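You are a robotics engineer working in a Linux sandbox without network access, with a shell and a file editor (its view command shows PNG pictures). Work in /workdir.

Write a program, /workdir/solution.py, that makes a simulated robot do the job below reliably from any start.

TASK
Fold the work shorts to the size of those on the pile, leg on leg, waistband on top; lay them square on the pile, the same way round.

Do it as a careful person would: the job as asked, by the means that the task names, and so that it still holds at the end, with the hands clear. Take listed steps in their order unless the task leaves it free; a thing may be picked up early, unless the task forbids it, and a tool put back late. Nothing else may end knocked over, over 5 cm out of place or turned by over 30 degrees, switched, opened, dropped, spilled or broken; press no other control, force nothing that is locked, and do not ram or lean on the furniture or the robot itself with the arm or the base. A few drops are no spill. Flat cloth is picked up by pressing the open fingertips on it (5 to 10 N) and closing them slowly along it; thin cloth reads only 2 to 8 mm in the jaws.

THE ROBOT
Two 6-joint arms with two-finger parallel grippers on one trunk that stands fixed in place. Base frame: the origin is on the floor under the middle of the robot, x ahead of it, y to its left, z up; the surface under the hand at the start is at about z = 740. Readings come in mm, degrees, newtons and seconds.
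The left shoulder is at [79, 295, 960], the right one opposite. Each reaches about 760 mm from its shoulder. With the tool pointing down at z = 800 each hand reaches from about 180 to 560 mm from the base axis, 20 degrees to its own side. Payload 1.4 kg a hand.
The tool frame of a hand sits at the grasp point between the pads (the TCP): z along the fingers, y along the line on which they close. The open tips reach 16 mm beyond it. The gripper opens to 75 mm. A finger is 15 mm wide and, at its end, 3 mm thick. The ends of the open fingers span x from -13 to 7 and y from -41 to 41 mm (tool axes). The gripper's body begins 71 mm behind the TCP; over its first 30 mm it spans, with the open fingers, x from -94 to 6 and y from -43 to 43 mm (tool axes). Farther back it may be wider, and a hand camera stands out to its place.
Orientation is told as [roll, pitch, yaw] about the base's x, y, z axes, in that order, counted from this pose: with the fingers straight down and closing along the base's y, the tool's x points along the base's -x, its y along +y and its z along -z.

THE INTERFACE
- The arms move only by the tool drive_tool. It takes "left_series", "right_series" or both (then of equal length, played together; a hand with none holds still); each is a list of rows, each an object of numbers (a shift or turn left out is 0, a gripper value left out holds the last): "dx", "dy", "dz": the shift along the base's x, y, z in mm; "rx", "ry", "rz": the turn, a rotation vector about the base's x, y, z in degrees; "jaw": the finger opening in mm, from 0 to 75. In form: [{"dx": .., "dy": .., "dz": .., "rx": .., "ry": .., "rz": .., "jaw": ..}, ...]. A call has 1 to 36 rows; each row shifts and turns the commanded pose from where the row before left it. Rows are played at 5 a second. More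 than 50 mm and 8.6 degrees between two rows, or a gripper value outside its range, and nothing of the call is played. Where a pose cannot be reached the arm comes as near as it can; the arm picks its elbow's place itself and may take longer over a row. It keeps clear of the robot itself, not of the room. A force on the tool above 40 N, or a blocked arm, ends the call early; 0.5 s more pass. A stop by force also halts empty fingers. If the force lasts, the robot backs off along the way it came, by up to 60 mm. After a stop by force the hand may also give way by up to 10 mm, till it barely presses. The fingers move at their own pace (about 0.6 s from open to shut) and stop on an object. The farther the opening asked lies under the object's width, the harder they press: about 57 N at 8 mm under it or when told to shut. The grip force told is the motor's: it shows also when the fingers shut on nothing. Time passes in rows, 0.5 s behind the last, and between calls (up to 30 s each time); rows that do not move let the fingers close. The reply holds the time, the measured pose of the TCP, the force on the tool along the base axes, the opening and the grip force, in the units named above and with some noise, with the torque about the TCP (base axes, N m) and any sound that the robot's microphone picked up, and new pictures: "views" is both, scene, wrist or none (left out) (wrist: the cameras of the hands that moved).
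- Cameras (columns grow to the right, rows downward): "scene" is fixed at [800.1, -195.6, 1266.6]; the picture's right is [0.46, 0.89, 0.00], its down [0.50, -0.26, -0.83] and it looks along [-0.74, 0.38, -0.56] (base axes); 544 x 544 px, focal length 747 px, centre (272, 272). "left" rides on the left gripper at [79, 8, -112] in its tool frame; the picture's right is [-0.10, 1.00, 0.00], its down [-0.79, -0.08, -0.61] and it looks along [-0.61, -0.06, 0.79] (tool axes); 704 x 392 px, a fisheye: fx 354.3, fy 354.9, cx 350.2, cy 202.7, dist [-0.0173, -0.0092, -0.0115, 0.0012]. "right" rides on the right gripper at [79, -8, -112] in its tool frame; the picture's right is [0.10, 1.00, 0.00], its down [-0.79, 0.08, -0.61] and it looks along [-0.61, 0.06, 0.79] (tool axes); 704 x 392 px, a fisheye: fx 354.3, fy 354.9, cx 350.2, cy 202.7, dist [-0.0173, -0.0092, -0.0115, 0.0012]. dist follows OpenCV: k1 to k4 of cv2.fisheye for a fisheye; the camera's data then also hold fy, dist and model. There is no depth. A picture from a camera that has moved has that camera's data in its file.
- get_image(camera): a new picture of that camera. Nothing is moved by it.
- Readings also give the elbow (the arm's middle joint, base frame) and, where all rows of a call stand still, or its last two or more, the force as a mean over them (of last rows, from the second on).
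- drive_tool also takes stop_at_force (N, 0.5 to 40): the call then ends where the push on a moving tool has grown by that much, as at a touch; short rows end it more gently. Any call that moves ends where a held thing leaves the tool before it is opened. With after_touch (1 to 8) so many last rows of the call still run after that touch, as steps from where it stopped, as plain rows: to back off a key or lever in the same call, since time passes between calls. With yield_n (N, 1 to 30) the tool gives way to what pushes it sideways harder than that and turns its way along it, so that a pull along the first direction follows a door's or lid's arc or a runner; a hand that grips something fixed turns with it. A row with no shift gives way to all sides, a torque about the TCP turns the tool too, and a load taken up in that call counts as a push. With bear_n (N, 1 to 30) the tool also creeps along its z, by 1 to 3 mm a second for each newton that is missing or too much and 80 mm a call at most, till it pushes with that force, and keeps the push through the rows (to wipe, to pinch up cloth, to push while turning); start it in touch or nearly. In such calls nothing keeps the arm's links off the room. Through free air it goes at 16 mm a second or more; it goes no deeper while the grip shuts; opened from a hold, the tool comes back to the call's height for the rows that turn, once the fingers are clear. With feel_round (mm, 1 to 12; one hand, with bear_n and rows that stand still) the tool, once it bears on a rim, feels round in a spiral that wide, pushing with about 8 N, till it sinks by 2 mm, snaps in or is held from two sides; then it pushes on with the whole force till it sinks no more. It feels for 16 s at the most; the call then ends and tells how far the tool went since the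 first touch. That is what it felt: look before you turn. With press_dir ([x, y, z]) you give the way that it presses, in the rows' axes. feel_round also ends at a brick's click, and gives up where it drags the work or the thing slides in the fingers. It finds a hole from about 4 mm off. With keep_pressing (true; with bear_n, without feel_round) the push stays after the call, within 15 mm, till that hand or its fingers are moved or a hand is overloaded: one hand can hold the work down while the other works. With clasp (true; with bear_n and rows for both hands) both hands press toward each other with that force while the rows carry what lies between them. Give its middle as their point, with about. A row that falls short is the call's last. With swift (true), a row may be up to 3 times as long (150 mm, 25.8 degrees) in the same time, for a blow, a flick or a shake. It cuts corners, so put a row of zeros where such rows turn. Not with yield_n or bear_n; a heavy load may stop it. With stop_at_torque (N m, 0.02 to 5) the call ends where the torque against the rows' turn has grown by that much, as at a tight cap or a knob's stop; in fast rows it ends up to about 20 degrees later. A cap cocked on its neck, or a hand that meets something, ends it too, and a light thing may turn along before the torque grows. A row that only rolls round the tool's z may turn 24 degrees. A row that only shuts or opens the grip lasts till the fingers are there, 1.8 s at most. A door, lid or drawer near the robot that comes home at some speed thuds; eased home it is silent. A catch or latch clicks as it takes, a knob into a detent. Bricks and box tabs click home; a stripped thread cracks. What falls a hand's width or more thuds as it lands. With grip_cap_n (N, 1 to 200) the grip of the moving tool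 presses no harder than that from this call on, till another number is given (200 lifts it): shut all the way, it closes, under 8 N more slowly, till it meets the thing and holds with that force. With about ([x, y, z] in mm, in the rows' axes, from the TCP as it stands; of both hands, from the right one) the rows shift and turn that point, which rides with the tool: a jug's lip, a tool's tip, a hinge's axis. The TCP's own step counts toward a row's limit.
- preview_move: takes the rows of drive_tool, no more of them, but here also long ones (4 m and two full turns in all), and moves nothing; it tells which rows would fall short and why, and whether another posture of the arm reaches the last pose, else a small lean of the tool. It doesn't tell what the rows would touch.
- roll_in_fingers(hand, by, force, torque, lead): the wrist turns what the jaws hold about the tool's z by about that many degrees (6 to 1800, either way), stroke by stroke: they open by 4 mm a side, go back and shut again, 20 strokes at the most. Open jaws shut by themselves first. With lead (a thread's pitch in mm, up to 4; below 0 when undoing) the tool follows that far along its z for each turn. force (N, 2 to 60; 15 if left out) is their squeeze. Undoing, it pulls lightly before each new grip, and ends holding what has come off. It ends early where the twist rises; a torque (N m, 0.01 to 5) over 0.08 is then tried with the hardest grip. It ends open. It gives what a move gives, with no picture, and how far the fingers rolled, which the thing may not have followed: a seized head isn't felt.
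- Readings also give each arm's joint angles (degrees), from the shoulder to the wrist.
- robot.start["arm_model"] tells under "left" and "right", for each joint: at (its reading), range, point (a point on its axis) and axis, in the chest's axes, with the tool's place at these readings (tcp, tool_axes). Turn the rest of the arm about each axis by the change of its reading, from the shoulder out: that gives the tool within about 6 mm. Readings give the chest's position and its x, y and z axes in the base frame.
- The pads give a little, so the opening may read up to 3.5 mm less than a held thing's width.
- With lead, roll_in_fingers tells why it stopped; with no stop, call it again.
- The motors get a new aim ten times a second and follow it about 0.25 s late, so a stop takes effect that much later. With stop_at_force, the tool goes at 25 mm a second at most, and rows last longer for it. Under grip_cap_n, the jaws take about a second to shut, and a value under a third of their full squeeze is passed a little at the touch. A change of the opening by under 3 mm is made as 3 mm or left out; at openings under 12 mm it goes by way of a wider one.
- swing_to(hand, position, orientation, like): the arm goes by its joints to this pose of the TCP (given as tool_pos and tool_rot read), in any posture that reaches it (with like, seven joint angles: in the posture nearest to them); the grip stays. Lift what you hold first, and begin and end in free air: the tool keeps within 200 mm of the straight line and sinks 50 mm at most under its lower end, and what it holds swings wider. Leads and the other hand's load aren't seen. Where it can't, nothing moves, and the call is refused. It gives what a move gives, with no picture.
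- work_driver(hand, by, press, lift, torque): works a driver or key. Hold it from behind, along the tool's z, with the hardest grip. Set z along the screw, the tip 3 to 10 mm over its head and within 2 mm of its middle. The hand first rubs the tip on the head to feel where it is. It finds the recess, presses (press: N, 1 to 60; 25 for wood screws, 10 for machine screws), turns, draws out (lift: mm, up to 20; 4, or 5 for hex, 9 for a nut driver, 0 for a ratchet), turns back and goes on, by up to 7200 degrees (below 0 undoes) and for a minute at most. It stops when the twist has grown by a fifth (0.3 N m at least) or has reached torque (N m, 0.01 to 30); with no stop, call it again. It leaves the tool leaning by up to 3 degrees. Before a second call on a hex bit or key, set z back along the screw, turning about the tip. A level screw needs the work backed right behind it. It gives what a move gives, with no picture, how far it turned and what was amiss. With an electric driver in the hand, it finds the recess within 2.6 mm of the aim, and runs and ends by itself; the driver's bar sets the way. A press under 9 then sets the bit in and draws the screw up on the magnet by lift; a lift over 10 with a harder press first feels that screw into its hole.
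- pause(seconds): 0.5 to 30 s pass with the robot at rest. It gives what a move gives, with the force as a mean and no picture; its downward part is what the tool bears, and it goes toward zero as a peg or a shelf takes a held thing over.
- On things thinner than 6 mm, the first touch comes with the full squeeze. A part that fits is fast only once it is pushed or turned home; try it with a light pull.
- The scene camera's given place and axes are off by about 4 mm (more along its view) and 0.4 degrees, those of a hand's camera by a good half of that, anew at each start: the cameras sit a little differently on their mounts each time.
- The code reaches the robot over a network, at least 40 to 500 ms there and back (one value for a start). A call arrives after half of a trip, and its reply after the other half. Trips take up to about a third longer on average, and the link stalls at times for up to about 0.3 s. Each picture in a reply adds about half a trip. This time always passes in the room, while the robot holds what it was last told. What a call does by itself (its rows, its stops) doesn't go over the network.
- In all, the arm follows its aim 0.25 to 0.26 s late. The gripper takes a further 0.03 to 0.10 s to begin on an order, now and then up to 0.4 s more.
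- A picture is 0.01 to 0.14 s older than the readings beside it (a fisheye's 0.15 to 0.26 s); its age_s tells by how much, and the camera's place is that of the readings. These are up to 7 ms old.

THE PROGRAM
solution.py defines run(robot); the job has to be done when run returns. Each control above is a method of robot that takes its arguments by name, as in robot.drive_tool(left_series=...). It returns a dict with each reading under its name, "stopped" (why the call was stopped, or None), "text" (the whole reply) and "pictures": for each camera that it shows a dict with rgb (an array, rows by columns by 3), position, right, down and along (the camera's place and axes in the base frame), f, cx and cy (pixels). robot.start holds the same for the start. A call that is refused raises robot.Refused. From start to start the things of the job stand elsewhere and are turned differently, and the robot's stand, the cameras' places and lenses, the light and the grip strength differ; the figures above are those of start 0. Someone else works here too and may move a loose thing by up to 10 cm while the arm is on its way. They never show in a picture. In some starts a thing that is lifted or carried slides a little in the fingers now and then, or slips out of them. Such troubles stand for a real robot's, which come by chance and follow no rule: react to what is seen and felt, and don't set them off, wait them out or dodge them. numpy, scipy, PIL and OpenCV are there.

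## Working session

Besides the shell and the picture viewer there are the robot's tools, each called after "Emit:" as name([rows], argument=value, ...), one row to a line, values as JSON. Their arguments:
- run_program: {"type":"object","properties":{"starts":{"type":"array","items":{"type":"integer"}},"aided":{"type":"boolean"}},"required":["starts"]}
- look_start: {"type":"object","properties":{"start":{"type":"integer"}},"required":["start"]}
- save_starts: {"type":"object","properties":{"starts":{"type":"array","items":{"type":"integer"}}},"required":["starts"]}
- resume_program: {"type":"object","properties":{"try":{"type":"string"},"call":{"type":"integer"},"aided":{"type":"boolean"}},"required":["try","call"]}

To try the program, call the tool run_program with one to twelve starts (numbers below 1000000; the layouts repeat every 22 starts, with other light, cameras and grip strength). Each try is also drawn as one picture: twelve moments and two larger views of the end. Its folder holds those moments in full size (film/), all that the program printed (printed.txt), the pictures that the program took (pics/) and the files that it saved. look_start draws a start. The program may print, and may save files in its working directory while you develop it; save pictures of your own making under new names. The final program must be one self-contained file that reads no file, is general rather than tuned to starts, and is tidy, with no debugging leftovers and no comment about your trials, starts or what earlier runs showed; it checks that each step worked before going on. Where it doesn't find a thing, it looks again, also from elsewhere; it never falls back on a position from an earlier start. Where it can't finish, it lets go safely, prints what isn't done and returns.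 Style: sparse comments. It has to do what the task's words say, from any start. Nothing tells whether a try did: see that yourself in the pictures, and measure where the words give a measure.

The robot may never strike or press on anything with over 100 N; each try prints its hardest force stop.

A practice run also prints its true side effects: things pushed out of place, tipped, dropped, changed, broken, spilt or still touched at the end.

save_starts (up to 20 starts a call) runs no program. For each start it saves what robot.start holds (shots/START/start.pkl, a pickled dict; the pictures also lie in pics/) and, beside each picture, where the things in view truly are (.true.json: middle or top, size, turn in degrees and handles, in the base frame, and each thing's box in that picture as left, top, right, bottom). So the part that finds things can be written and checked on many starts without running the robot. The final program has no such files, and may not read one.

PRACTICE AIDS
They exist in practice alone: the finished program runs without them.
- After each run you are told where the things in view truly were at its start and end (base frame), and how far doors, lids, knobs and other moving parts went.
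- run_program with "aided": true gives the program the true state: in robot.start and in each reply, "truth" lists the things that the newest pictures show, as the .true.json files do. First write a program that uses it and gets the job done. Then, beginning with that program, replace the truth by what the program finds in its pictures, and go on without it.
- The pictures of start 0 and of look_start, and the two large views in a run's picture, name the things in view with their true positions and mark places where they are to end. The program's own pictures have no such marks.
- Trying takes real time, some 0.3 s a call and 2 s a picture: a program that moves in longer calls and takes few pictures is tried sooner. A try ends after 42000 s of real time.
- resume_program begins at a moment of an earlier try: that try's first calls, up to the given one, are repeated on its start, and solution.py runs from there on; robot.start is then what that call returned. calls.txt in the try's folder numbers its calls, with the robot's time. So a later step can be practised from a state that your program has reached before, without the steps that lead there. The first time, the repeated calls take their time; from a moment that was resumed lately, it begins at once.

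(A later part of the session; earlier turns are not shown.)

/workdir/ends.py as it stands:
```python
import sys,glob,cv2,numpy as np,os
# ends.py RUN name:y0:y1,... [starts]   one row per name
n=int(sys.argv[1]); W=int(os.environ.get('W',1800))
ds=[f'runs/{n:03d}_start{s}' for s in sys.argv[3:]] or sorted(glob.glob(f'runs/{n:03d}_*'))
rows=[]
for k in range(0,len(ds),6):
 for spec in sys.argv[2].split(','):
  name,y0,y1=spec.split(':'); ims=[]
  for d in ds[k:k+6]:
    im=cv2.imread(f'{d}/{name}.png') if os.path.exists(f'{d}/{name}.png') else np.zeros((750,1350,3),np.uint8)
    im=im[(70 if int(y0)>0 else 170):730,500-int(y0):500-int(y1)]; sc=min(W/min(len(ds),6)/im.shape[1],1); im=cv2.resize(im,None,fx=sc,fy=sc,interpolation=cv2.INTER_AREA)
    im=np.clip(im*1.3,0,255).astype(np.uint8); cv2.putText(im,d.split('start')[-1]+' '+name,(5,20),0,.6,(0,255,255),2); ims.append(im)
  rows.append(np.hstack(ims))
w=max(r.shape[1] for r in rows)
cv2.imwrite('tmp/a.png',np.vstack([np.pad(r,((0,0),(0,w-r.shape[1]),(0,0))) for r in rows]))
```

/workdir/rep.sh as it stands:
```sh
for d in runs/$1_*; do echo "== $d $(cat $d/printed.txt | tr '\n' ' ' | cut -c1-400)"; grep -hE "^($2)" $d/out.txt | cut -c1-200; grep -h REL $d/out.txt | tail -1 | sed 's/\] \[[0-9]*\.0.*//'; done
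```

Emit:
run_program(starts=[163,164,157,155,166,173,161,165,174,175,156,158], aided=true)

```text
start 163: the program ran to its end; ended at 249 s after 82 calls; force stops 0; side effects: none; picture: runs/022_start163/film.png
truly, at the start (base frame, mm): work shorts middle [478.0, -70.0, 743.0], its own corners (two of the hem, then the upper outer ends) [[240.0, 247.0, 747.0], [240.0, -387.0, 746.0], [720.0, -268.0, 747.0], [719.0, 125.0, 751.0]], the middle of its top edge [720.0, -70.0, 742.0], 100% lying open
truly, at the end (base frame, mm): work shorts middle [412.0, -571.0, 781.0], its own corners (two of the hem, then the upper outer ends) [[520.0, -739.0, 768.0], [506.0, -723.0, 773.0], [565.0, -590.0, 799.0], [563.0, -590.0, 775.0]], the middle of its top edge [531.0, -414.0, 764.0], 30% lying open

start 164: the program ran to its end; ended at 203 s after 64 calls; force stops 0; side effects: none; picture: runs/022_start164/film.png
truly, at the start (base frame, mm): work shorts middle [428.0, -20.0, 743.0], its own corners (two of the hem, then the upper outer ends) [[190.0, 297.0, 747.0], [190.0, -337.0, 746.0], [670.0, -218.0, 747.0], [669.0, 175.0, 751.0]], the middle of its top edge [670.0, -20.0, 742.0], 100% lying open
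truly, at the end (base frame, mm): work shorts middle [424.0, -492.0, 782.0], its own corners (two of the hem, then the upper outer ends) [[450.0, -693.0, 781.0], [439.0, -681.0, 773.0], [558.0, -559.0, 793.0], [570.0, -550.0, 773.0]], the middle of its top edge [578.0, -381.0, 747.0], 30% lying open; folded work shorts middle [422.0, -549.0, 764.0], turned -102.0 degrees; folded work shorts middle [429.0, -544.0, 748.0], turned -105.0 degrees

start 157: the program ran to its end; ended at 215 s after 67 calls; force stops 0; side effects: none; picture: runs/022_start157/film.png
truly, at the start (base frame, mm): work shorts middle [428.0, -20.0, 743.0], its own corners (two of the hem, then the upper outer ends) [[190.0, 297.0, 747.0], [190.0, -337.0, 746.0], [670.0, -218.0, 747.0], [669.0, 175.0, 751.0]], the middle of its top edge [670.0, -20.0, 742.0], 100% lying open
truly, at the end (base frame, mm): work shorts middle [428.0, -510.0, 782.0], its own corners (two of the hem, then the upper outer ends) [[492.0, -692.0, 775.0], [470.0, -691.0, 774.0], [577.0, -573.0, 791.0], [571.0, -564.0, 774.0]], the middle of its top edge [584.0, -389.0, 779.0], 31% lying open; folded work shorts middle [446.0, -542.0, 764.0], turned -95.0 degrees; folded work shorts middle [452.0, -537.0, 748.0], turned -98.0 degrees

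start 155: the program ran to its end; ended at 279 s after 103 calls; force stops 0; side effects: none; picture: runs/022_start155/film.png
truly, at the start (base frame, mm): work shorts middle [478.0, -70.0, 743.0], its own corners (two of the hem, then the upper outer ends) [[240.0, 247.0, 747.0], [240.0, -387.0, 746.0], [720.0, -268.0, 747.0], [719.0, 125.0, 751.0]], the middle of its top edge [720.0, -70.0, 742.0], 100% lying open; folded work shorts middle [464.0, -594.0, 764.0], turned -81.0 degrees; folded work shorts middle [469.0, -587.0, 748.0], turned -84.0 degrees
truly, at the end (base frame, mm): work shorts middle [455.0, 71.0, 749.0], its own corners (two of the hem, then the upper outer ends) [[273.0, 28.0, 741.0], [314.0, -160.0, 744.0], [652.0, 78.0, 751.0], [691.0, 133.0, 747.0]], the middle of its top edge [602.0, 263.0, 769.0], 44% lying open

start 166: the program ran to its end; ended at 137 s after 45 calls; force stops 0; side effects: none; picture: runs/022_start166/film.png
truly, at the start (base frame, mm): work shorts middle [428.0, 80.0, 743.0], its own corners (two of the hem, then the upper outer ends) [[190.0, 397.0, 747.0], [190.0, -237.0, 746.0], [670.0, -118.0, 747.0], [669.0, 275.0, 751.0]], the middle of its top edge [670.0, 80.0, 742.0], 100% lying open; folded work shorts middle [361.0, -455.0, 764.0], turned -94.0 degrees; folded work shorts middle [367.0, -449.0, 748.0], turned -96.0 degrees
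truly, at the end (base frame, mm): work shorts middle [457.0, 86.0, 749.0], its own corners (two of the hem, then the upper outer ends) [[280.0, 58.0, 742.0], [289.0, -151.0, 742.0], [670.0, 137.0, 757.0], [708.0, 158.0, 743.0]], the middle of its top edge [597.0, 303.0, 744.0], 48% lying open; folded work shorts middle [361.0, -455.0, 764.0], turned -94.0 degrees; folded work shorts middle [367.0, -449.0, 748.0], turned -96.0 degrees

start 173: the program ran to its end; ended at 197 s after 63 calls; force stops 0; side effects: none; picture: runs/022_start173/film.png
truly, at the start (base frame, mm): work shorts middle [428.0, -20.0, 743.0], its own corners (two of the hem, then the upper outer ends) [[190.0, 297.0, 747.0], [190.0, -337.0, 746.0], [670.0, -218.0, 747.0], [669.0, 175.0, 751.0]], the middle of its top edge [670.0, -20.0, 742.0], 100% lying open; folded work shorts middle [350.0, -551.0, 764.0], turned -106.0 degrees; folded work shorts middle [357.0, -547.0, 748.0], turned -109.0 degrees
truly, at the end (base frame, mm): work shorts middle [338.0, -511.0, 781.0], its own corners (two of the hem, then the upper outer ends) [[329.0, -703.0, 784.0], [322.0, -700.0, 773.0], [466.0, -609.0, 786.0], [475.0, -584.0, 773.0]], the middle of its top edge [525.0, -424.0, 783.0], 31% lying open; folded work shorts middle [350.0, -551.0, 764.0], turned -106.0 degrees; folded work shorts middle [357.0, -547.0, 748.0], turned -109.0 degrees

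start 161: the program ran to its end; ended at 186 s after 62 calls; force stops 0; side effects: none; picture: runs/022_start161/film.png
truly, at the start (base frame, mm): work shorts middle [428.0, -20.0, 743.0], its own corners (two of the hem, then the upper outer ends) [[190.0, 297.0, 747.0], [190.0, -337.0, 746.0], [670.0, -218.0, 747.0], [669.0, 175.0, 751.0]], the middle of its top edge [670.0, -20.0, 742.0], 100% lying open
truly, at the end (base frame, mm): work shorts middle [415.0, -503.0, 782.0], its own corners (two of the hem, then the upper outer ends) [[470.0, -680.0, 781.0], [437.0, -694.0, 772.0], [561.0, -577.0, 787.0], [545.0, -570.0, 773.0]], the middle of its top edge [578.0, -396.0, 777.0], 31% lying open; folded work shorts middle [433.0, -532.0, 764.0], turned -96.0 degrees; folded work shorts middle [439.0, -527.0, 748.0], turned -98.0 degrees

start 165: the program ran to its end; ended at 297 s after 91 calls; force stops 0; side effects: none; picture: runs/022_start165/film.png
truly, at the start (base frame, mm): work shorts middle [428.0, -70.0, 743.0], its own corners (two of the hem, then the upper outer ends) [[190.0, 247.0, 747.0], [190.0, -387.0, 746.0], [670.0, -268.0, 747.0], [669.0, 125.0, 751.0]], the middle of its top edge [670.0, -70.0, 742.0], 100% lying open
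truly, at the end (base frame, mm): work shorts middle [430.0, -542.0, 783.0], its own corners (two of the hem, then the upper outer ends) [[513.0, -702.0, 774.0], [498.0, -712.0, 774.0], [578.0, -555.0, 814.0], [596.0, -551.0, 782.0]], the middle of its top edge [562.0, -388.0, 781.0], 31% lying open

start 174: the program ran to its end; ended at 212 s after 68 calls; force stops 0; side effects: none; picture: runs/022_start174/film.png
truly, at the start (base frame, mm): work shorts middle [428.0, -20.0, 743.0], its own corners (two of the hem, then the upper outer ends) [[190.0, 297.0, 747.0], [190.0, -337.0, 746.0], [670.0, -218.0, 747.0], [669.0, 175.0, 751.0]], the middle of its top edge [670.0, -20.0, 742.0], 100% lying open
truly, at the end (base frame, mm): work shorts middle [384.0, -523.0, 782.0], its own corners (two of the hem, then the upper outer ends) [[461.0, -705.0, 777.0], [446.0, -701.0, 773.0], [538.0, -561.0, 790.0], [533.0, -551.0, 776.0]], the middle of its top edge [516.0, -378.0, 764.0], 30% lying open; folded work shorts middle [405.0, -563.0, 764.0], turned -92.0 degrees; folded work shorts middle [410.0, -557.0, 748.0], turned -94.0 degrees

start 175: the program ran to its end; ended at 192 s after 68 calls; force stops 0; side effects: none; picture: runs/022_start175/film.png
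truly, at the start (base frame, mm): work shorts middle [428.0, -20.0, 743.0], its own corners (two of the hem, then the upper outer ends) [[190.0, 297.0, 747.0], [190.0, -337.0, 746.0], [670.0, -218.0, 747.0], [669.0, 175.0, 751.0]], the middle of its top edge [670.0, -20.0, 742.0], 100% lying open
truly, at the end (base frame, mm): work shorts middle [382.0, -508.0, 781.0], its own corners (two of the hem, then the upper outer ends) [[477.0, -676.0, 786.0], [459.0, -681.0, 774.0], [537.0, -538.0, 798.0], [534.0, -520.0, 775.0]], the middle of its top edge [509.0, -357.0, 772.0], 31% lying open; folded work shorts middle [396.0, -558.0, 764.0], turned -82.0 degrees; folded work shorts middle [401.0, -551.0, 748.0], turned -85.0 degrees

start 156: the program ran to its end; ended at 209 s after 67 calls; force stops 0; side effects: none; picture: runs/022_start156/film.png
truly, at the start (base frame, mm): work shorts middle [428.0, -20.0, 743.0], its own corners (two of the hem, then the upper outer ends) [[190.0, 297.0, 747.0], [190.0, -337.0, 746.0], [670.0, -218.0, 747.0], [669.0, 175.0, 751.0]], the middle of its top edge [670.0, -20.0, 742.0], 100% lying open; folded work shorts middle [338.0, -514.0, 764.0], turned -86.0 degrees; folded work shorts middle [343.0, -507.0, 748.0], turned -88.0 degrees
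truly, at the end (base frame, mm): work shorts middle [312.0, -485.0, 781.0], its own corners (two of the hem, then the upper outer ends) [[421.0, -644.0, 774.0], [387.0, -659.0, 774.0], [469.0, -513.0, 790.0], [460.0, -523.0, 779.0]], the middle of its top edge [442.0, -340.0, 776.0], 32% lying open; folded work shorts middle [337.0, -514.0, 764.0], turned -86.0 degrees; folded work shorts middle [343.0, -507.0, 748.0], turned -88.0 degrees

start 158: the program ran to its end; ended at 192 s after 65 calls; force stops 0; side effects: none; picture: runs/022_start158/film.png
truly, at the start (base frame, mm): work shorts middle [428.0, -20.0, 743.0], its own corners (two of the hem, then the upper outer ends) [[190.0, 297.0, 747.0], [190.0, -337.0, 746.0], [670.0, -218.0, 747.0], [669.0, 175.0, 751.0]], the middle of its top edge [670.0, -20.0, 742.0], 100% lying open; folded work shorts middle [412.0, -527.0, 764.0], turned -80.0 degrees
truly, at the end (base frame, mm): work shorts middle [395.0, -491.0, 782.0], its own corners (two of the hem, then the upper outer ends) [[503.0, -654.0, 779.0], [477.0, -662.0, 774.0], [552.0, -496.0, 795.0], [549.0, -499.0, 773.0]], the middle of its top edge [503.0, -328.0, 764.0], 31% lying open; folded work shorts middle [411.0, -527.0, 764.0], turned -80.0 degrees; folded work shorts middle [416.0, -520.0, 748.0], turned -82.0 degrees
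```

```bash
cd /workdir && sh rep.sh 022 'HALF|OUT|AGAIN|Not|Once' | cut -c1-170; grep -l '!!' runs/022*/out.txt; grep -h stopped runs/022*/out.txt | cut -c1-200;  python3 ends.py 22 end:-240:-790
```

```text
== runs/022_start155 
HALF [186.6 141.7] 22.0 0.77 ([[47, -135], [-2, -309], [456, -185], [488, -158], [438, 8]], 778.0)
Once more: the fingers missed some of the cloth.
HALF [188.5 115.5] 23.0 0.82 ([[46, -120], [17, -309], [438, -194], [471, -173], [444, 1]], 774.0)
Once more: the fingers missed some of the cloth.
Not done: the shorts lie leg on leg but are not folded across or on the pile (the legs do not lie on each other).
== runs/022_start156 
HALF [159.3 143.6] 21.8 1.0 ([[8, -312], [13, -319], [485, -184], [464, -192], [467, -11]], 764.0)
AGAIN False [4.2 2.6] 1.0 0.5277777777777778
OUT [ 14.4  -5.2  13.4 -13.9] draw 90 slew 8 off [61.4 65.8]
REL [[214, -294], [179, -306], [271, -166], [261, -176], [256, 8]] 804.0 C [[-3, 1], [2, -272], [214, -294], [256, 14]
== runs/022_start157 
HALF [156.8 154.9] 19.1 1.0 ([[23, -323], [8, -314], [483, -184], [468, -185], [469, -3]], 772.0)
AGAIN True [ 0.1 -1.6] 0.9782016348773842 1.0
OUT [  9.8  -2.1  13.4 -15.6] draw 60 slew 42 off [37.3 47.3]
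REL [[198, -303], [176, -304], [272, -177], [265, -169], [263, 6]] 809.0 C [[6, -278], [198, -303], [264, 7], [7, -14]
== runs/022_start158 
HALF [162.1 152.1] 19.9 1.0 ([[8, -321], [6, -313], [481, -186], [468, -186], [469, -9]], 772.0)
AGAIN False [3.5 0.1] 0.99581589958159 0.6944444444444444
Not done: the folded shorts do not lie square on the pile (they reach 27 mm beyond its edge).
REL [[208, -299], [181, -302], [283, -152], [280, -154], [264, 22]] 811.0 C [[24, 1], [15, -266], [208, -299], [265, 30]
== runs/022_start161 
HALF [163.2 144.3] 21.1 1.0 ([[1, -305], [12, -319], [485, -184], [466, -181], [467, -3]], 771.0)
AGAIN False [ 1.  -1.7] 0.996031746031746 0.7222222222222222
OUT [13.9 -3.8  2.3 -0.5] draw 0 slew 38 off [0. 0.]
REL [[191, -301], [160, -319], [271, -189], [254, -184], [269, -8]] 811.0 C [[-6, -281], [191, -301], [269, -5], [25, -7]
== runs/022_start163 
HALF [160.8 143.2] 19.5 1.0 ([[-1, -315], [3, -305], [476, -179], [470, -182], [467, 0]], 769.0)
AGAIN True [ 0.8 -2.2] 0.9837837837837838 1.0
Not done: the folded shorts do not lie square on the pile (they reach 31 mm beyond its edge).
REL [[229, -290], [214, -275], [266, -139], [264, -139], [223, 35]] 801.0 C [[-23, -37], [22, -285], [229, -290], [223, 35]
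== runs/022_start164 
HALF [168.3 139.8] 21.3 1.0 ([[48, -331], [2, -308], [476, -187], [466, -188], [467, -10]], 769.0)
AGAIN False [ 1.3 -2.2] 0.9875 0.6944444444444444
Not done: the folded shorts do not lie square on the pile (they reach 37 mm beyond its edge).
REL [[196, -293], [183, -284], [274, -140], [284, -128], [257, 39]] 814.0 C [[18, -254], [196, -293], [256, 42], [22, 9]
== runs/022_start165 
HALF [165.6 130. ] 22.5 0.93 ([[6, -296], [10, -320], [468, -169], [473, -181], [469, -9]], 782.0)
Once more: the fingers missed some of the cloth.
HALF [179.7 132.2] 20.7 0.74 ([[21, -302], [41, -331], [436, -175], [452, -180], [449, -12]], 785.0)
AGAIN False [2.8 0.1] 0.9803921568627451 0.7222222222222222
OUT [ 14.4   2.2  21.1 -14.5] draw 150 slew 26 off [102.3 109.7]
REL [[171, -286], [154, -293], [263, -155], [281, -154], [279, 12]] 817.0 C [[20, 8], [-10, -258], [174, -289], [279, 23]
== runs/022_start166 
Not done: the shorts are neither folded nor on the pile (the legs do not lie on each other).
== runs/022_start173 
HALF [161.  149.4] 20.3 1.0 ([[11, -322], [5, -313], [480, -191], [474, -171], [468, 3]], 772.0)
AGAIN False [-0.3 -1.1] 1.0 0.5
OUT [17.8 -1.5 17.8 -4.7] draw 0 slew 42 off [0. 0.]
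REL [[161, -310], [153, -309], [266, -182], [268, -155], [272, 12]] 800.0 C [[-12, -268], [161, -310], [272, 12], [15, 4]
== runs/022_start174 
HALF [163.6 156.3] 19.2 1.0 ([[8, -322], [5, -315], [481, -184], [470, -187], [465, -5]], 770.0)
AGAIN False [ 1.9 -0.3] 0.996031746031746 0.7222222222222222
Not done: the folded shorts do not lie square on the pile (they reach 29 mm beyond its edge).
REL [[200, -298], [185, -294], [272, -151], [267, -142], [243, 31]] 814.0 C [[2, -14], [12, -280], [200, -298], [243, 34]
== runs/022_start175 
HALF [165.5 145.1] 20.3 1.0 ([[-2, -311], [6, -311], [479, -185], [458, -181], [462, -3]], 767.0)
AGAIN False [ 3.3 -0.4] 1.0 0.6666666666666666
Not done: the folded shorts do not lie square on the pile (they reach 30 mm beyond its edge).
REL [[203, -286], [184, -289], [281, -158], [281, -140], [279, 25]] 807.0 C [[33, 21], [12, -258], [203, -286], [279, 25]
runs/022_start166/out.txt
#63 t 171.0 real 1447 rows 5 gap 121 stopped in row 2 (right hand): the held thing left the tool; the commanded pose is now the measured one
#49 t 140.9 real 1332 rows 5 gap 108 stopped in row 3 (right hand): the held thing left the tool; the commanded pose is now the measured one
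#10 t 38.4 real 154 rows 5 gap 279 stopped in row 3 (left hand): the held thing left the tool; the commanded pose is now the measured one
```

View /workdir/tmp/a.png

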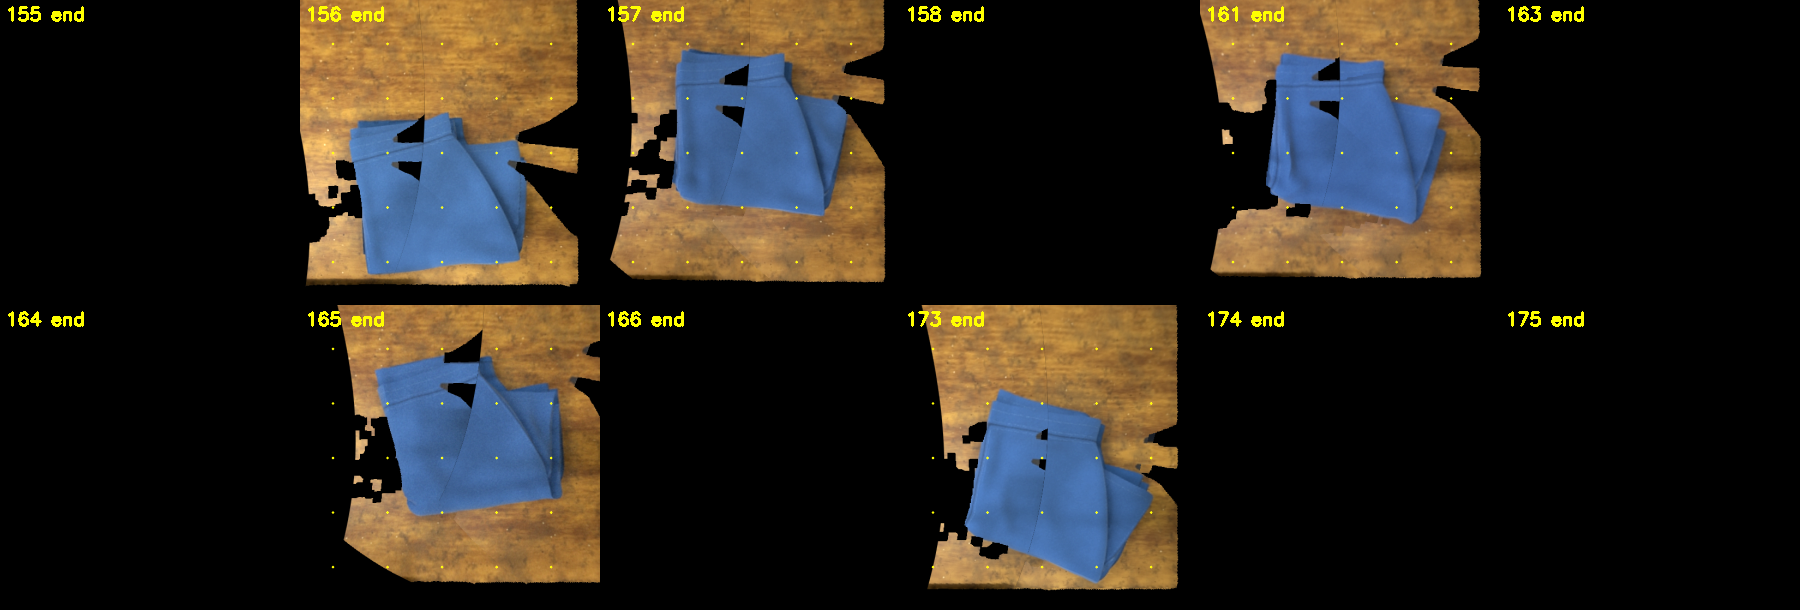

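```bash
cd /workdir && wc -l src/*.py && cat src/a_head.py src/b_arm.py
```

```text
   66 src/a_head.py
  293 src/b_arm.py
  201 src/c_vision.py
  151 src/d_shape.py
   67 src/dev.py
  406 src/e_job.py
 1184 total
"""Folds the work shorts leg on leg, then across, and lays them on the pile."""
from itertools import islice

import cv2
import numpy as np
from scipy import ndimage
from scipy.optimize import least_squares, minimize
from scipy.spatial import cKDTree
from scipy.spatial.transform import Rotation

HANDS = ("left", "right")
TABLE = 740.0
TIP = 16.0
OPEN = 75.0
DOWN = np.diag([-1.0, 1.0, -1.0])
UP = np.array([0.0, 0.0, 1.0])


class Trouble(Exception):
    """The job cannot go on."""


class Again(Trouble):
    """A step came to nothing and left the hands empty; it may be begun anew."""


def turn(vector):
    return cv2.Rodrigues(np.radians(np.asarray(vector, float)))[0]


def turn_vector(matrix):
    return np.degrees(Rotation.from_matrix(matrix).as_rotvec())


def aim(yaw=0.0, lean=0.0, roll=0.0):
    """Tool axes: fingers leaning out toward yaw; the tips stay level unless rolled."""
    angles = np.stack(np.broadcast_arrays(yaw, roll, np.negative(lean)), axis=-1)
    return Rotation.from_euler("ZXY", angles, degrees=True).as_matrix() @ DOWN


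def angles_of(axes):
    yaw, roll, back = Rotation.from_matrix(axes @ DOWN).as_euler("ZXY", True)
    return np.array([yaw, -back, roll])


def spin(angle):
    return turn([0, 0, angle])[:2, :2]


def heading(vector):
    return np.degrees(np.arctan2(vector[1], vector[0]))


def wrap(angle):
    return (angle + 180) % 360 - 180


def from_beam(points):
    """Distance from the beam that carries the arms."""
    return np.linalg.norm(np.maximum(np.abs(points - [0, 0, 829]) - [160, 440, 39], 0), axis=-1)


def raised(poses, rise):
    return {hand: (place + rise * UP, axes) for hand, (place, axes) in poses.items()}


class Arm:
    """Kinematics of one arm; places are those of the point between the fingertips."""

    JOINTS = [0, 1, 3, 4, 5, 6]
    SQUARE = np.array([0.0, 0.0, 90.0, 90.0, 90.0, 0.0])
    MIDDLE = np.array([0.0, 20.0, 95.0, 65.0, 90.0, 0.0])
    STIFFNESS = np.radians([80.0, 80.0, 80.0, 10.0, 10.0, 10.0])
    DEAD_BAND = np.array([0.35, 0.65, 0.85, 0.6, 0.6, 0.6])

    def __init__(self, hand, start):
        model = start["arm_model"][hand]
        origin, axes = np.array(start["chest position"]), np.array(start["chest axes"])
        self.hand = hand
        self.limits = np.array(model["range"])[self.JOINTS].T + [[2], [-2]]
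        self.zero = np.array(model["at"])[self.JOINTS]
        self.points = origin + np.array(model["point"])[self.JOINTS] @ axes
        self.axes = np.array(model["axis"])[self.JOINTS] @ axes
        self.axes /= np.linalg.norm(self.axes, axis=1, keepdims=True)
        self.tool = Rotation.from_matrix((np.array(model["tool_axes"]) @ axes).T).as_matrix()
        self.tip = origin + np.array(model["tcp"]) @ axes + TIP * self.tool[:, 2]
        self.tip, self.tool, self.points, self.axes = self.links(self.SQUARE)
        self.zero = self.SQUARE
        self.base = self.points[0, :2]
        self.middle_jacobian = self.chain(self.MIDDLE)[2][:3]
        self.set_offsets(np.zeros(6))
        self.wall, self.shut = -np.inf, False
        self.read(start)
        self.reset()

    def set_offsets(self, offsets):
        """Errors of the joint readings; the tool's place reads true in the middle of the arm's range."""
        (p0, r0, _), (p1, r1, _) = self.chain(self.MIDDLE), self.chain(self.MIDDLE + offsets)
        self.offsets, self.shift = offsets, p0 - p1 - TIP * (r0 - r1)[:, 2]

    def read(self, reply):
        self.q = np.array(reply[self.hand + "_joint angles"])[self.JOINTS]
        axes = Rotation.from_euler("xyz", reply[self.hand + "_tool_rot"], degrees=True).as_matrix() @ DOWN
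        self.reading = reply[self.hand + "_tool_pos"] + TIP * axes[:, 2], axes
        self.width = reply[self.hand + "_width"]

    def holds(self, least=1.0):
        return self.shut and self.width > least

    def reset(self):
        self.goal, self.command, self.lead = self.q.copy(), self.q.copy(), np.zeros(6)
        self.push = np.zeros(3)

    def links(self, q):
        rot, shift, points, axes = np.eye(3), np.zeros(3), [], []
        for point, axis, angle in zip(self.points, self.axes, q - self.zero):
            points.append(rot @ point + shift)
            axes.append(rot @ axis)
            step = turn(axis * angle)
            shift = shift + rot @ (point - step @ point)
            rot = rot @ step
        return rot @ self.tip + shift, rot @ self.tool, np.array(points), np.array(axes)

    def chain(self, q):
        tip, tool, points, axes = self.links(q)
        return tip, tool, np.vstack([np.cross(axes, tip - points).T, axes.T])

    def true_chain(self, q):
        """The true pose at these readings, and how it changes with the offsets."""
        tip, tool, jacobian = self.chain(q + self.offsets)
        jacobian[:3] -= self.middle_jacobian
        return tip + self.shift, tool, jacobian

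    def pose(self):
        return self.true_chain(self.q)[:2]

    def aimed(self):
        return self.true_chain(self.goal)[:2]

    def solve(self, place, axes):
        """Joint readings for each of these tool axes at a place, and the room left to their limits."""
        shoulder, elbow, wrist = self.points[1:4]
        cross = np.r_[self.points[5, :2], self.points[4, 2]]
        turned = np.reshape(axes, (-1, 3, 3)) @ self.tool.T
        x, y, z = (place - self.shift + turned @ (cross - self.tip) - np.r_[self.base, shoulder[2]]).T
        sweep = np.arctan2(y, x)
        local = Rotation.from_rotvec(np.outer(-sweep, UP)) * Rotation.from_matrix(turned)
        pitch, side, twist = local.as_euler("YXZ").T
        drop = (wrist - cross)[2] * np.exp(1j * pitch)
        span = z + 1j * (np.hypot(x, y) + self.base[0] - shoulder[0]) + drop
        upper, fore = [v[2] + 1j * v[0] for v in (elbow - shoulder, wrist - elbow)]
        a, b, c = abs(upper), abs(fore), np.abs(span)
        lift = np.angle(span / upper) - np.arccos(np.clip((a * a + c * c - b * b) / (2 * a * c), -1, 1))
        bend = np.angle(span / fore) + np.arccos(np.clip((b * b + c * c - a * a) / (2 * b * c), -1, 1))
        senses = self.axes.sum(axis=1).round()
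        turns = np.c_[sweep, lift, bend - lift, pitch - bend, side, twist] - senses * np.radians(self.offsets)
        q = self.SQUARE + senses * np.degrees(turns)
        span = upper * np.exp(1j * turns[:, 1]) + fore * np.exp(1j * (turns[:, 1] + turns[:, 2]))
        out = (span.imag + shoulder[0] - self.base[0]) * np.exp(1j * turns[:, 0])
        to_beam = from_beam(np.c_[out.real, out.imag, span.real] + np.r_[self.base, shoulder[2]])
        to_wall = self.base[1] + y + np.minimum(drop.imag * np.sin(sweep), 0) - self.wall
        room = np.c_[q - self.limits[0], self.limits[1] - q, (a + b - 1 - c) / 2, c - 60,
                     (to_beam - 56) / 2, (to_wall - 100) / 3]
        return q, room.min(axis=1)

    @staticmethod
    def hand_balls(place, axes, width):
        half = width / 2
        balls = np.array([[84, 0, -144, 26], [-42, 0, -178, 42], [-42, 0, -130, 40]] + [
            [x, side * y, z, r] for side in (1, -1)
            for x, y, z, r in ([-5, 30 + 0.45 * half, -85, 20], [-78, 35 + 0.7 * half, -90, 14], [-4, half, -12, 18])])
        return place + balls[:, :3] @ np.swapaxes(axes, -1, -2), balls[:, 3], balls[:, 2] < -50

    def clearance(self, place, axes, width, table=TABLE):
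        """Room between the hand and the robot's beam, the arm's foot or the table."""
        centres, radii, high = self.hand_balls(place, axes, width)
        foot = np.linalg.norm(centres[..., :2] - self.base, axis=-1) - np.where(centres[..., 2] > 850, 85, 0)
        below = np.where(high, centres[..., 2] - table + 8, np.inf)
        return np.min(np.min([from_beam(centres), foot, below], axis=0) - radii, axis=-1)

    def balls(self, q, width):
        tip, tool, points, _ = self.links(q)
        centres, radii, _ = self.hand_balls(tip, tool, width)
        bones = np.linspace(points[1:4], points[2:5], 8).reshape(-1, 3)
        return np.vstack([centres, bones]), np.r_[radii, np.full(len(bones), 38)]

    def poses_like(self, place, yaw, lean, roll=0.0, width=0.0, costs=(1.0, 1.0, 1.0), rise=0.0):
        """Reachable tool axes at this place with their joint readings, nearest to the given angles first."""
        steps = np.arange(-60, 61, 4.0), np.arange(-39, 82, 3.0) - 3 * round(lean / 3), np.arange(-48, 49, 6.0)
        more = np.stack(np.meshgrid(*[s if c else [0.0] for s, c in zip(steps, costs)]), axis=-1).reshape(-1, 3)
        axes = aim(*(more[np.argsort(np.linalg.norm(more * costs, axis=1))] + [yaw, lean, roll]).T)
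        good = True
        for spot in (place + rise * UP, place)[not rise:]:
            joints, room = self.solve(spot, axes)
            good &= (room > 5) & (self.clearance(spot, axes, width) > 8)
        for tool, q in zip(axes[good], joints[good]):
            # The robot keeps clear of itself by its readings, not by the true pose.
            if self.clearance(*self.links(q)[:2], width, table=0) > 4:
                yield tool, q

    def pose_like(self, place, *angles, **options):
        place = np.asarray(place, float)
        for axes, _ in self.poses_like(place, *angles, **options):
            return place, axes
        raise Trouble(f"the {self.hand} hand cannot reach {np.round(place)}")

    def joints_for(self, place, axes):
        q, room = self.solve(np.asarray(place, float), axes)
        if room[0] < 0:
            raise Trouble(f"the {self.hand} hand cannot reach {np.round(place)}")
        return q[0]

    def row_to(self, q, push):
        """The row that takes the joints to q, led through their friction and pushing with a force."""
        if np.any(q != self.goal):
            self.lead = np.clip(self.lead + 3 * (q - self.goal), -self.DEAD_BAND, self.DEAD_BAND)
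        command = q + self.lead + self.chain(q)[2][:3].T @ push / 1000 / self.STIFFNESS
        (p0, r0, _), (p1, r1, _) = self.chain(self.command), self.chain(command)
        self.goal, self.command, self.push = q, command, push
        return np.r_[p1 - TIP * r1[:, 2] - p0 + TIP * r0[:, 2], turn_vector(r1 @ r0.T)]


class Body:
    def __init__(self, robot):
        self.robot = robot
        self.arms = {hand: Arm(hand, robot.start) for hand in HANDS}
        self.reply = robot.start

    def gap(self, joints, width=0.0):
        """Room between the two arms at these joint readings."""
        (a, size_a), (b, size_b) = [self.arms[hand].balls(joints[hand], width) for hand in HANDS]
        return np.min(np.linalg.norm(a[:, None] - b, axis=2) - size_a[:, None] - size_b)

    def pair_like(self, left, right, **options):
        """Poses near two wishes (place and angles); the left hand turns as far as the room between the arms needs."""
        pose = self.arms["right"].pose_like(*right, **options)
        beside = self.arms["right"].joints_for(*pose)
        for axes, q in islice(self.arms["left"].poses_like(*left, **options), 600):
            if self.gap({"left": q, "right": beside}) > 54:
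                return {"left": (left[0], axes), "right": pose}
        return {"left": self.arms["left"].pose_like(*left, **options), "right": pose}

    def drive(self, series, **options):
        self.reply = self.robot.drive_tool(**{hand + "_series": rows for hand, rows in series.items()}, **options)
        for arm in self.arms.values():
            arm.read(self.reply)
        done = not self.reply["stopped"] and "out of reach" not in self.reply["text"]
        if not done:
            for hand in series:
                self.arms[hand].reset()
        return done

    def send(self, paths, push, jaw=None, views="none", rest=0):
        """Drives joint paths of equal length; tells whether they ran to their end."""
        steps = {}
        for hand, path in paths.items():
            arm = self.arms[hand]
            forces = np.linspace(arm.push, push[hand], len(path) + 1)[1:]
            steps[hand] = np.array([arm.row_to(q, force) for q, force in zip(path, forces)])
        sizes = [np.maximum(np.linalg.norm(s[:, :3], axis=1) / 49, np.linalg.norm(s[:, 3:], axis=1) / 8.5)
                 for s in steps.values()]
        parts = np.maximum(np.ceil(np.max(sizes, axis=0)), 1).astype(int)
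        series = {}
        for hand, rows in steps.items():
            rows = np.vstack([np.repeat(rows / parts[:, None], parts, axis=0), np.zeros((rest, 6))])
            series[hand] = [dict(zip(("dx", "dy", "dz", "rx", "ry", "rz"), row)) for row in rows.tolist()]
            if jaw is not None:
                series[hand][0]["jaw"] = float(jaw)
        total = parts.sum() + rest
        return all(self.drive({hand: rows[i:i + 36] for hand, rows in series.items()},
                              views=views if i + 36 >= total else "none") for i in range(0, total, 36))

    def play(self, paths, push=None, **options):
        """Plays joint paths to their end while the hands' push goes over to the given force."""
        if any(self.arms[hand].true_chain(q)[0][2] < TABLE - 12 for hand, path in paths.items() for q in path):
            raise Trouble("a planned move would run into the table")
        push = {hand: self.arms[hand].push if push is None else push for hand in paths}
        for _ in range(3):
            if self.send(paths, push, **options):
                return
            if self.reply["stopped"] and "left the tool" not in self.reply["stopped"]:
                raise Trouble(self.reply["stopped"])
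            away = sum(np.abs(np.array(path) - self.arms[hand].q).sum(axis=1) for hand, path in paths.items())
            paths = {hand: path[min(away.argmin() + 1, len(path) - 1):] for hand, path in paths.items()
                     if not self.near_enough(hand, path[-1])}
            if not paths:
                return
        raise Trouble("the arms fall short of a planned move")

    def near_enough(self, hand, goal):
        """Whether an arm that can go no farther has all but arrived."""
        arm = self.arms[hand]
        stuck = f"{hand} hand out of reach" in self.reply["text"]
        return stuck and np.linalg.norm(arm.pose()[0] - arm.true_chain(goal)[0]) < 25

    def move(self, *stages, step=25.0, **options):
        """Straight moves of the fingertips through stages, each a dict of hand: (place, axes)."""
        paths = {hand: [arm.goal] for hand, arm in self.arms.items() if any(hand in stage for stage in stages)}
        for stage in stages:
            legs, count = {}, 1
            for hand, path in paths.items():
                arm = self.arms[hand]
                end = arm.joints_for(*stage[hand]) if hand in stage else path[-1]
                (p0, r0, _), (p1, r1, _) = arm.true_chain(path[-1]), arm.true_chain(end)
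                legs[hand] = np.r_[path[-1], p0], np.r_[end, p1]
                count = max(count, int(max(np.linalg.norm(p1 - p0) / step, np.linalg.norm(turn_vector(r1 @ r0.T)) / 6.5)) + 1)
            for hand, leg in legs.items():
                for state in np.linspace(*leg, count + 1)[1:]:
                    q, room = self.arms[hand].solve(state[6:], self.arms[hand].true_chain(state[:6])[1])
                    paths[hand].append(q[0] if room[0] >= 0 else state[:6])
        self.play({hand: path[1:] for hand, path in paths.items()}, **options)

    def swing(self, goals, **options):
        """A move by the joints, for free air."""
        ends = {hand: self.arms[hand].joints_for(*pose) for hand, pose in goals.items()}
        count = 1
        for hand, end in ends.items():
            arm = self.arms[hand]
            poses = [arm.chain(q) for q in np.linspace(arm.goal, end, 5)]
            for a, b in zip(poses, poses[1:]):
                size = max(np.linalg.norm(b[0] - a[0]) / 42, np.linalg.norm(turn_vector(b[1] @ a[1].T)) / 7.5)
                count = max(count, int(4 * size) + 1)
        self.play({h: np.linspace(self.arms[h].goal, end, count + 1)[1:] for h, end in ends.items()}, **options)

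    def settle(self, hands, within=3.0):
        """Leads joints that friction has left short of their goal the rest of the way."""
        arms = [self.arms[hand] for hand in hands]
        if all(np.linalg.norm(arm.pose()[0] - arm.aimed()[0]) < within for arm in arms):
            return
        for arm in arms:
            short = arm.goal - arm.q
            wanted = np.where(short * arm.lead > 0, arm.lead + short, 0.8 * np.sign(short) * arm.DEAD_BAND)
            arm.lead = np.where(np.abs(short) > 0.2, wanted, arm.lead)
        self.play({arm.hand: [arm.goal] for arm in arms})

    def press(self, hands, force):
        self.play({hand: [self.arms[hand].goal] * 3 for hand in hands}, push=-force * UP)

    def jaws(self, hands, widths):
        for hand in hands:
            self.arms[hand].shut = widths[-1] == 0
        for _ in range(3):
            if self.drive({hand: [{"jaw": float(width)} for width in widths] for hand in hands}):
                return
            widths = widths[-1:]

    def let_go(self):
        """Sets down what the hands hold, opens them and lifts them clear."""
        holding = [arm for arm in self.arms.values() if arm.holds()]
        if holding:
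            balls = [arm.hand_balls(*arm.pose(), arm.width) for arm in holding]
            drop = max(min((centres[:, 2] - radii).min() for centres, radii, _ in balls) - TABLE - 40, 0)
            self.drive({arm.hand: [{"dz": -float(drop) / 15}] * 15 for arm in holding}, stop_at_force=25)
        self.jaws(HANDS, [40])
        low = [hand for hand, arm in self.arms.items() if arm.pose()[0][2] < TABLE + 150]
        if low:
            self.drive({hand: [{"dz": 20}] * 6 for hand in low})
```

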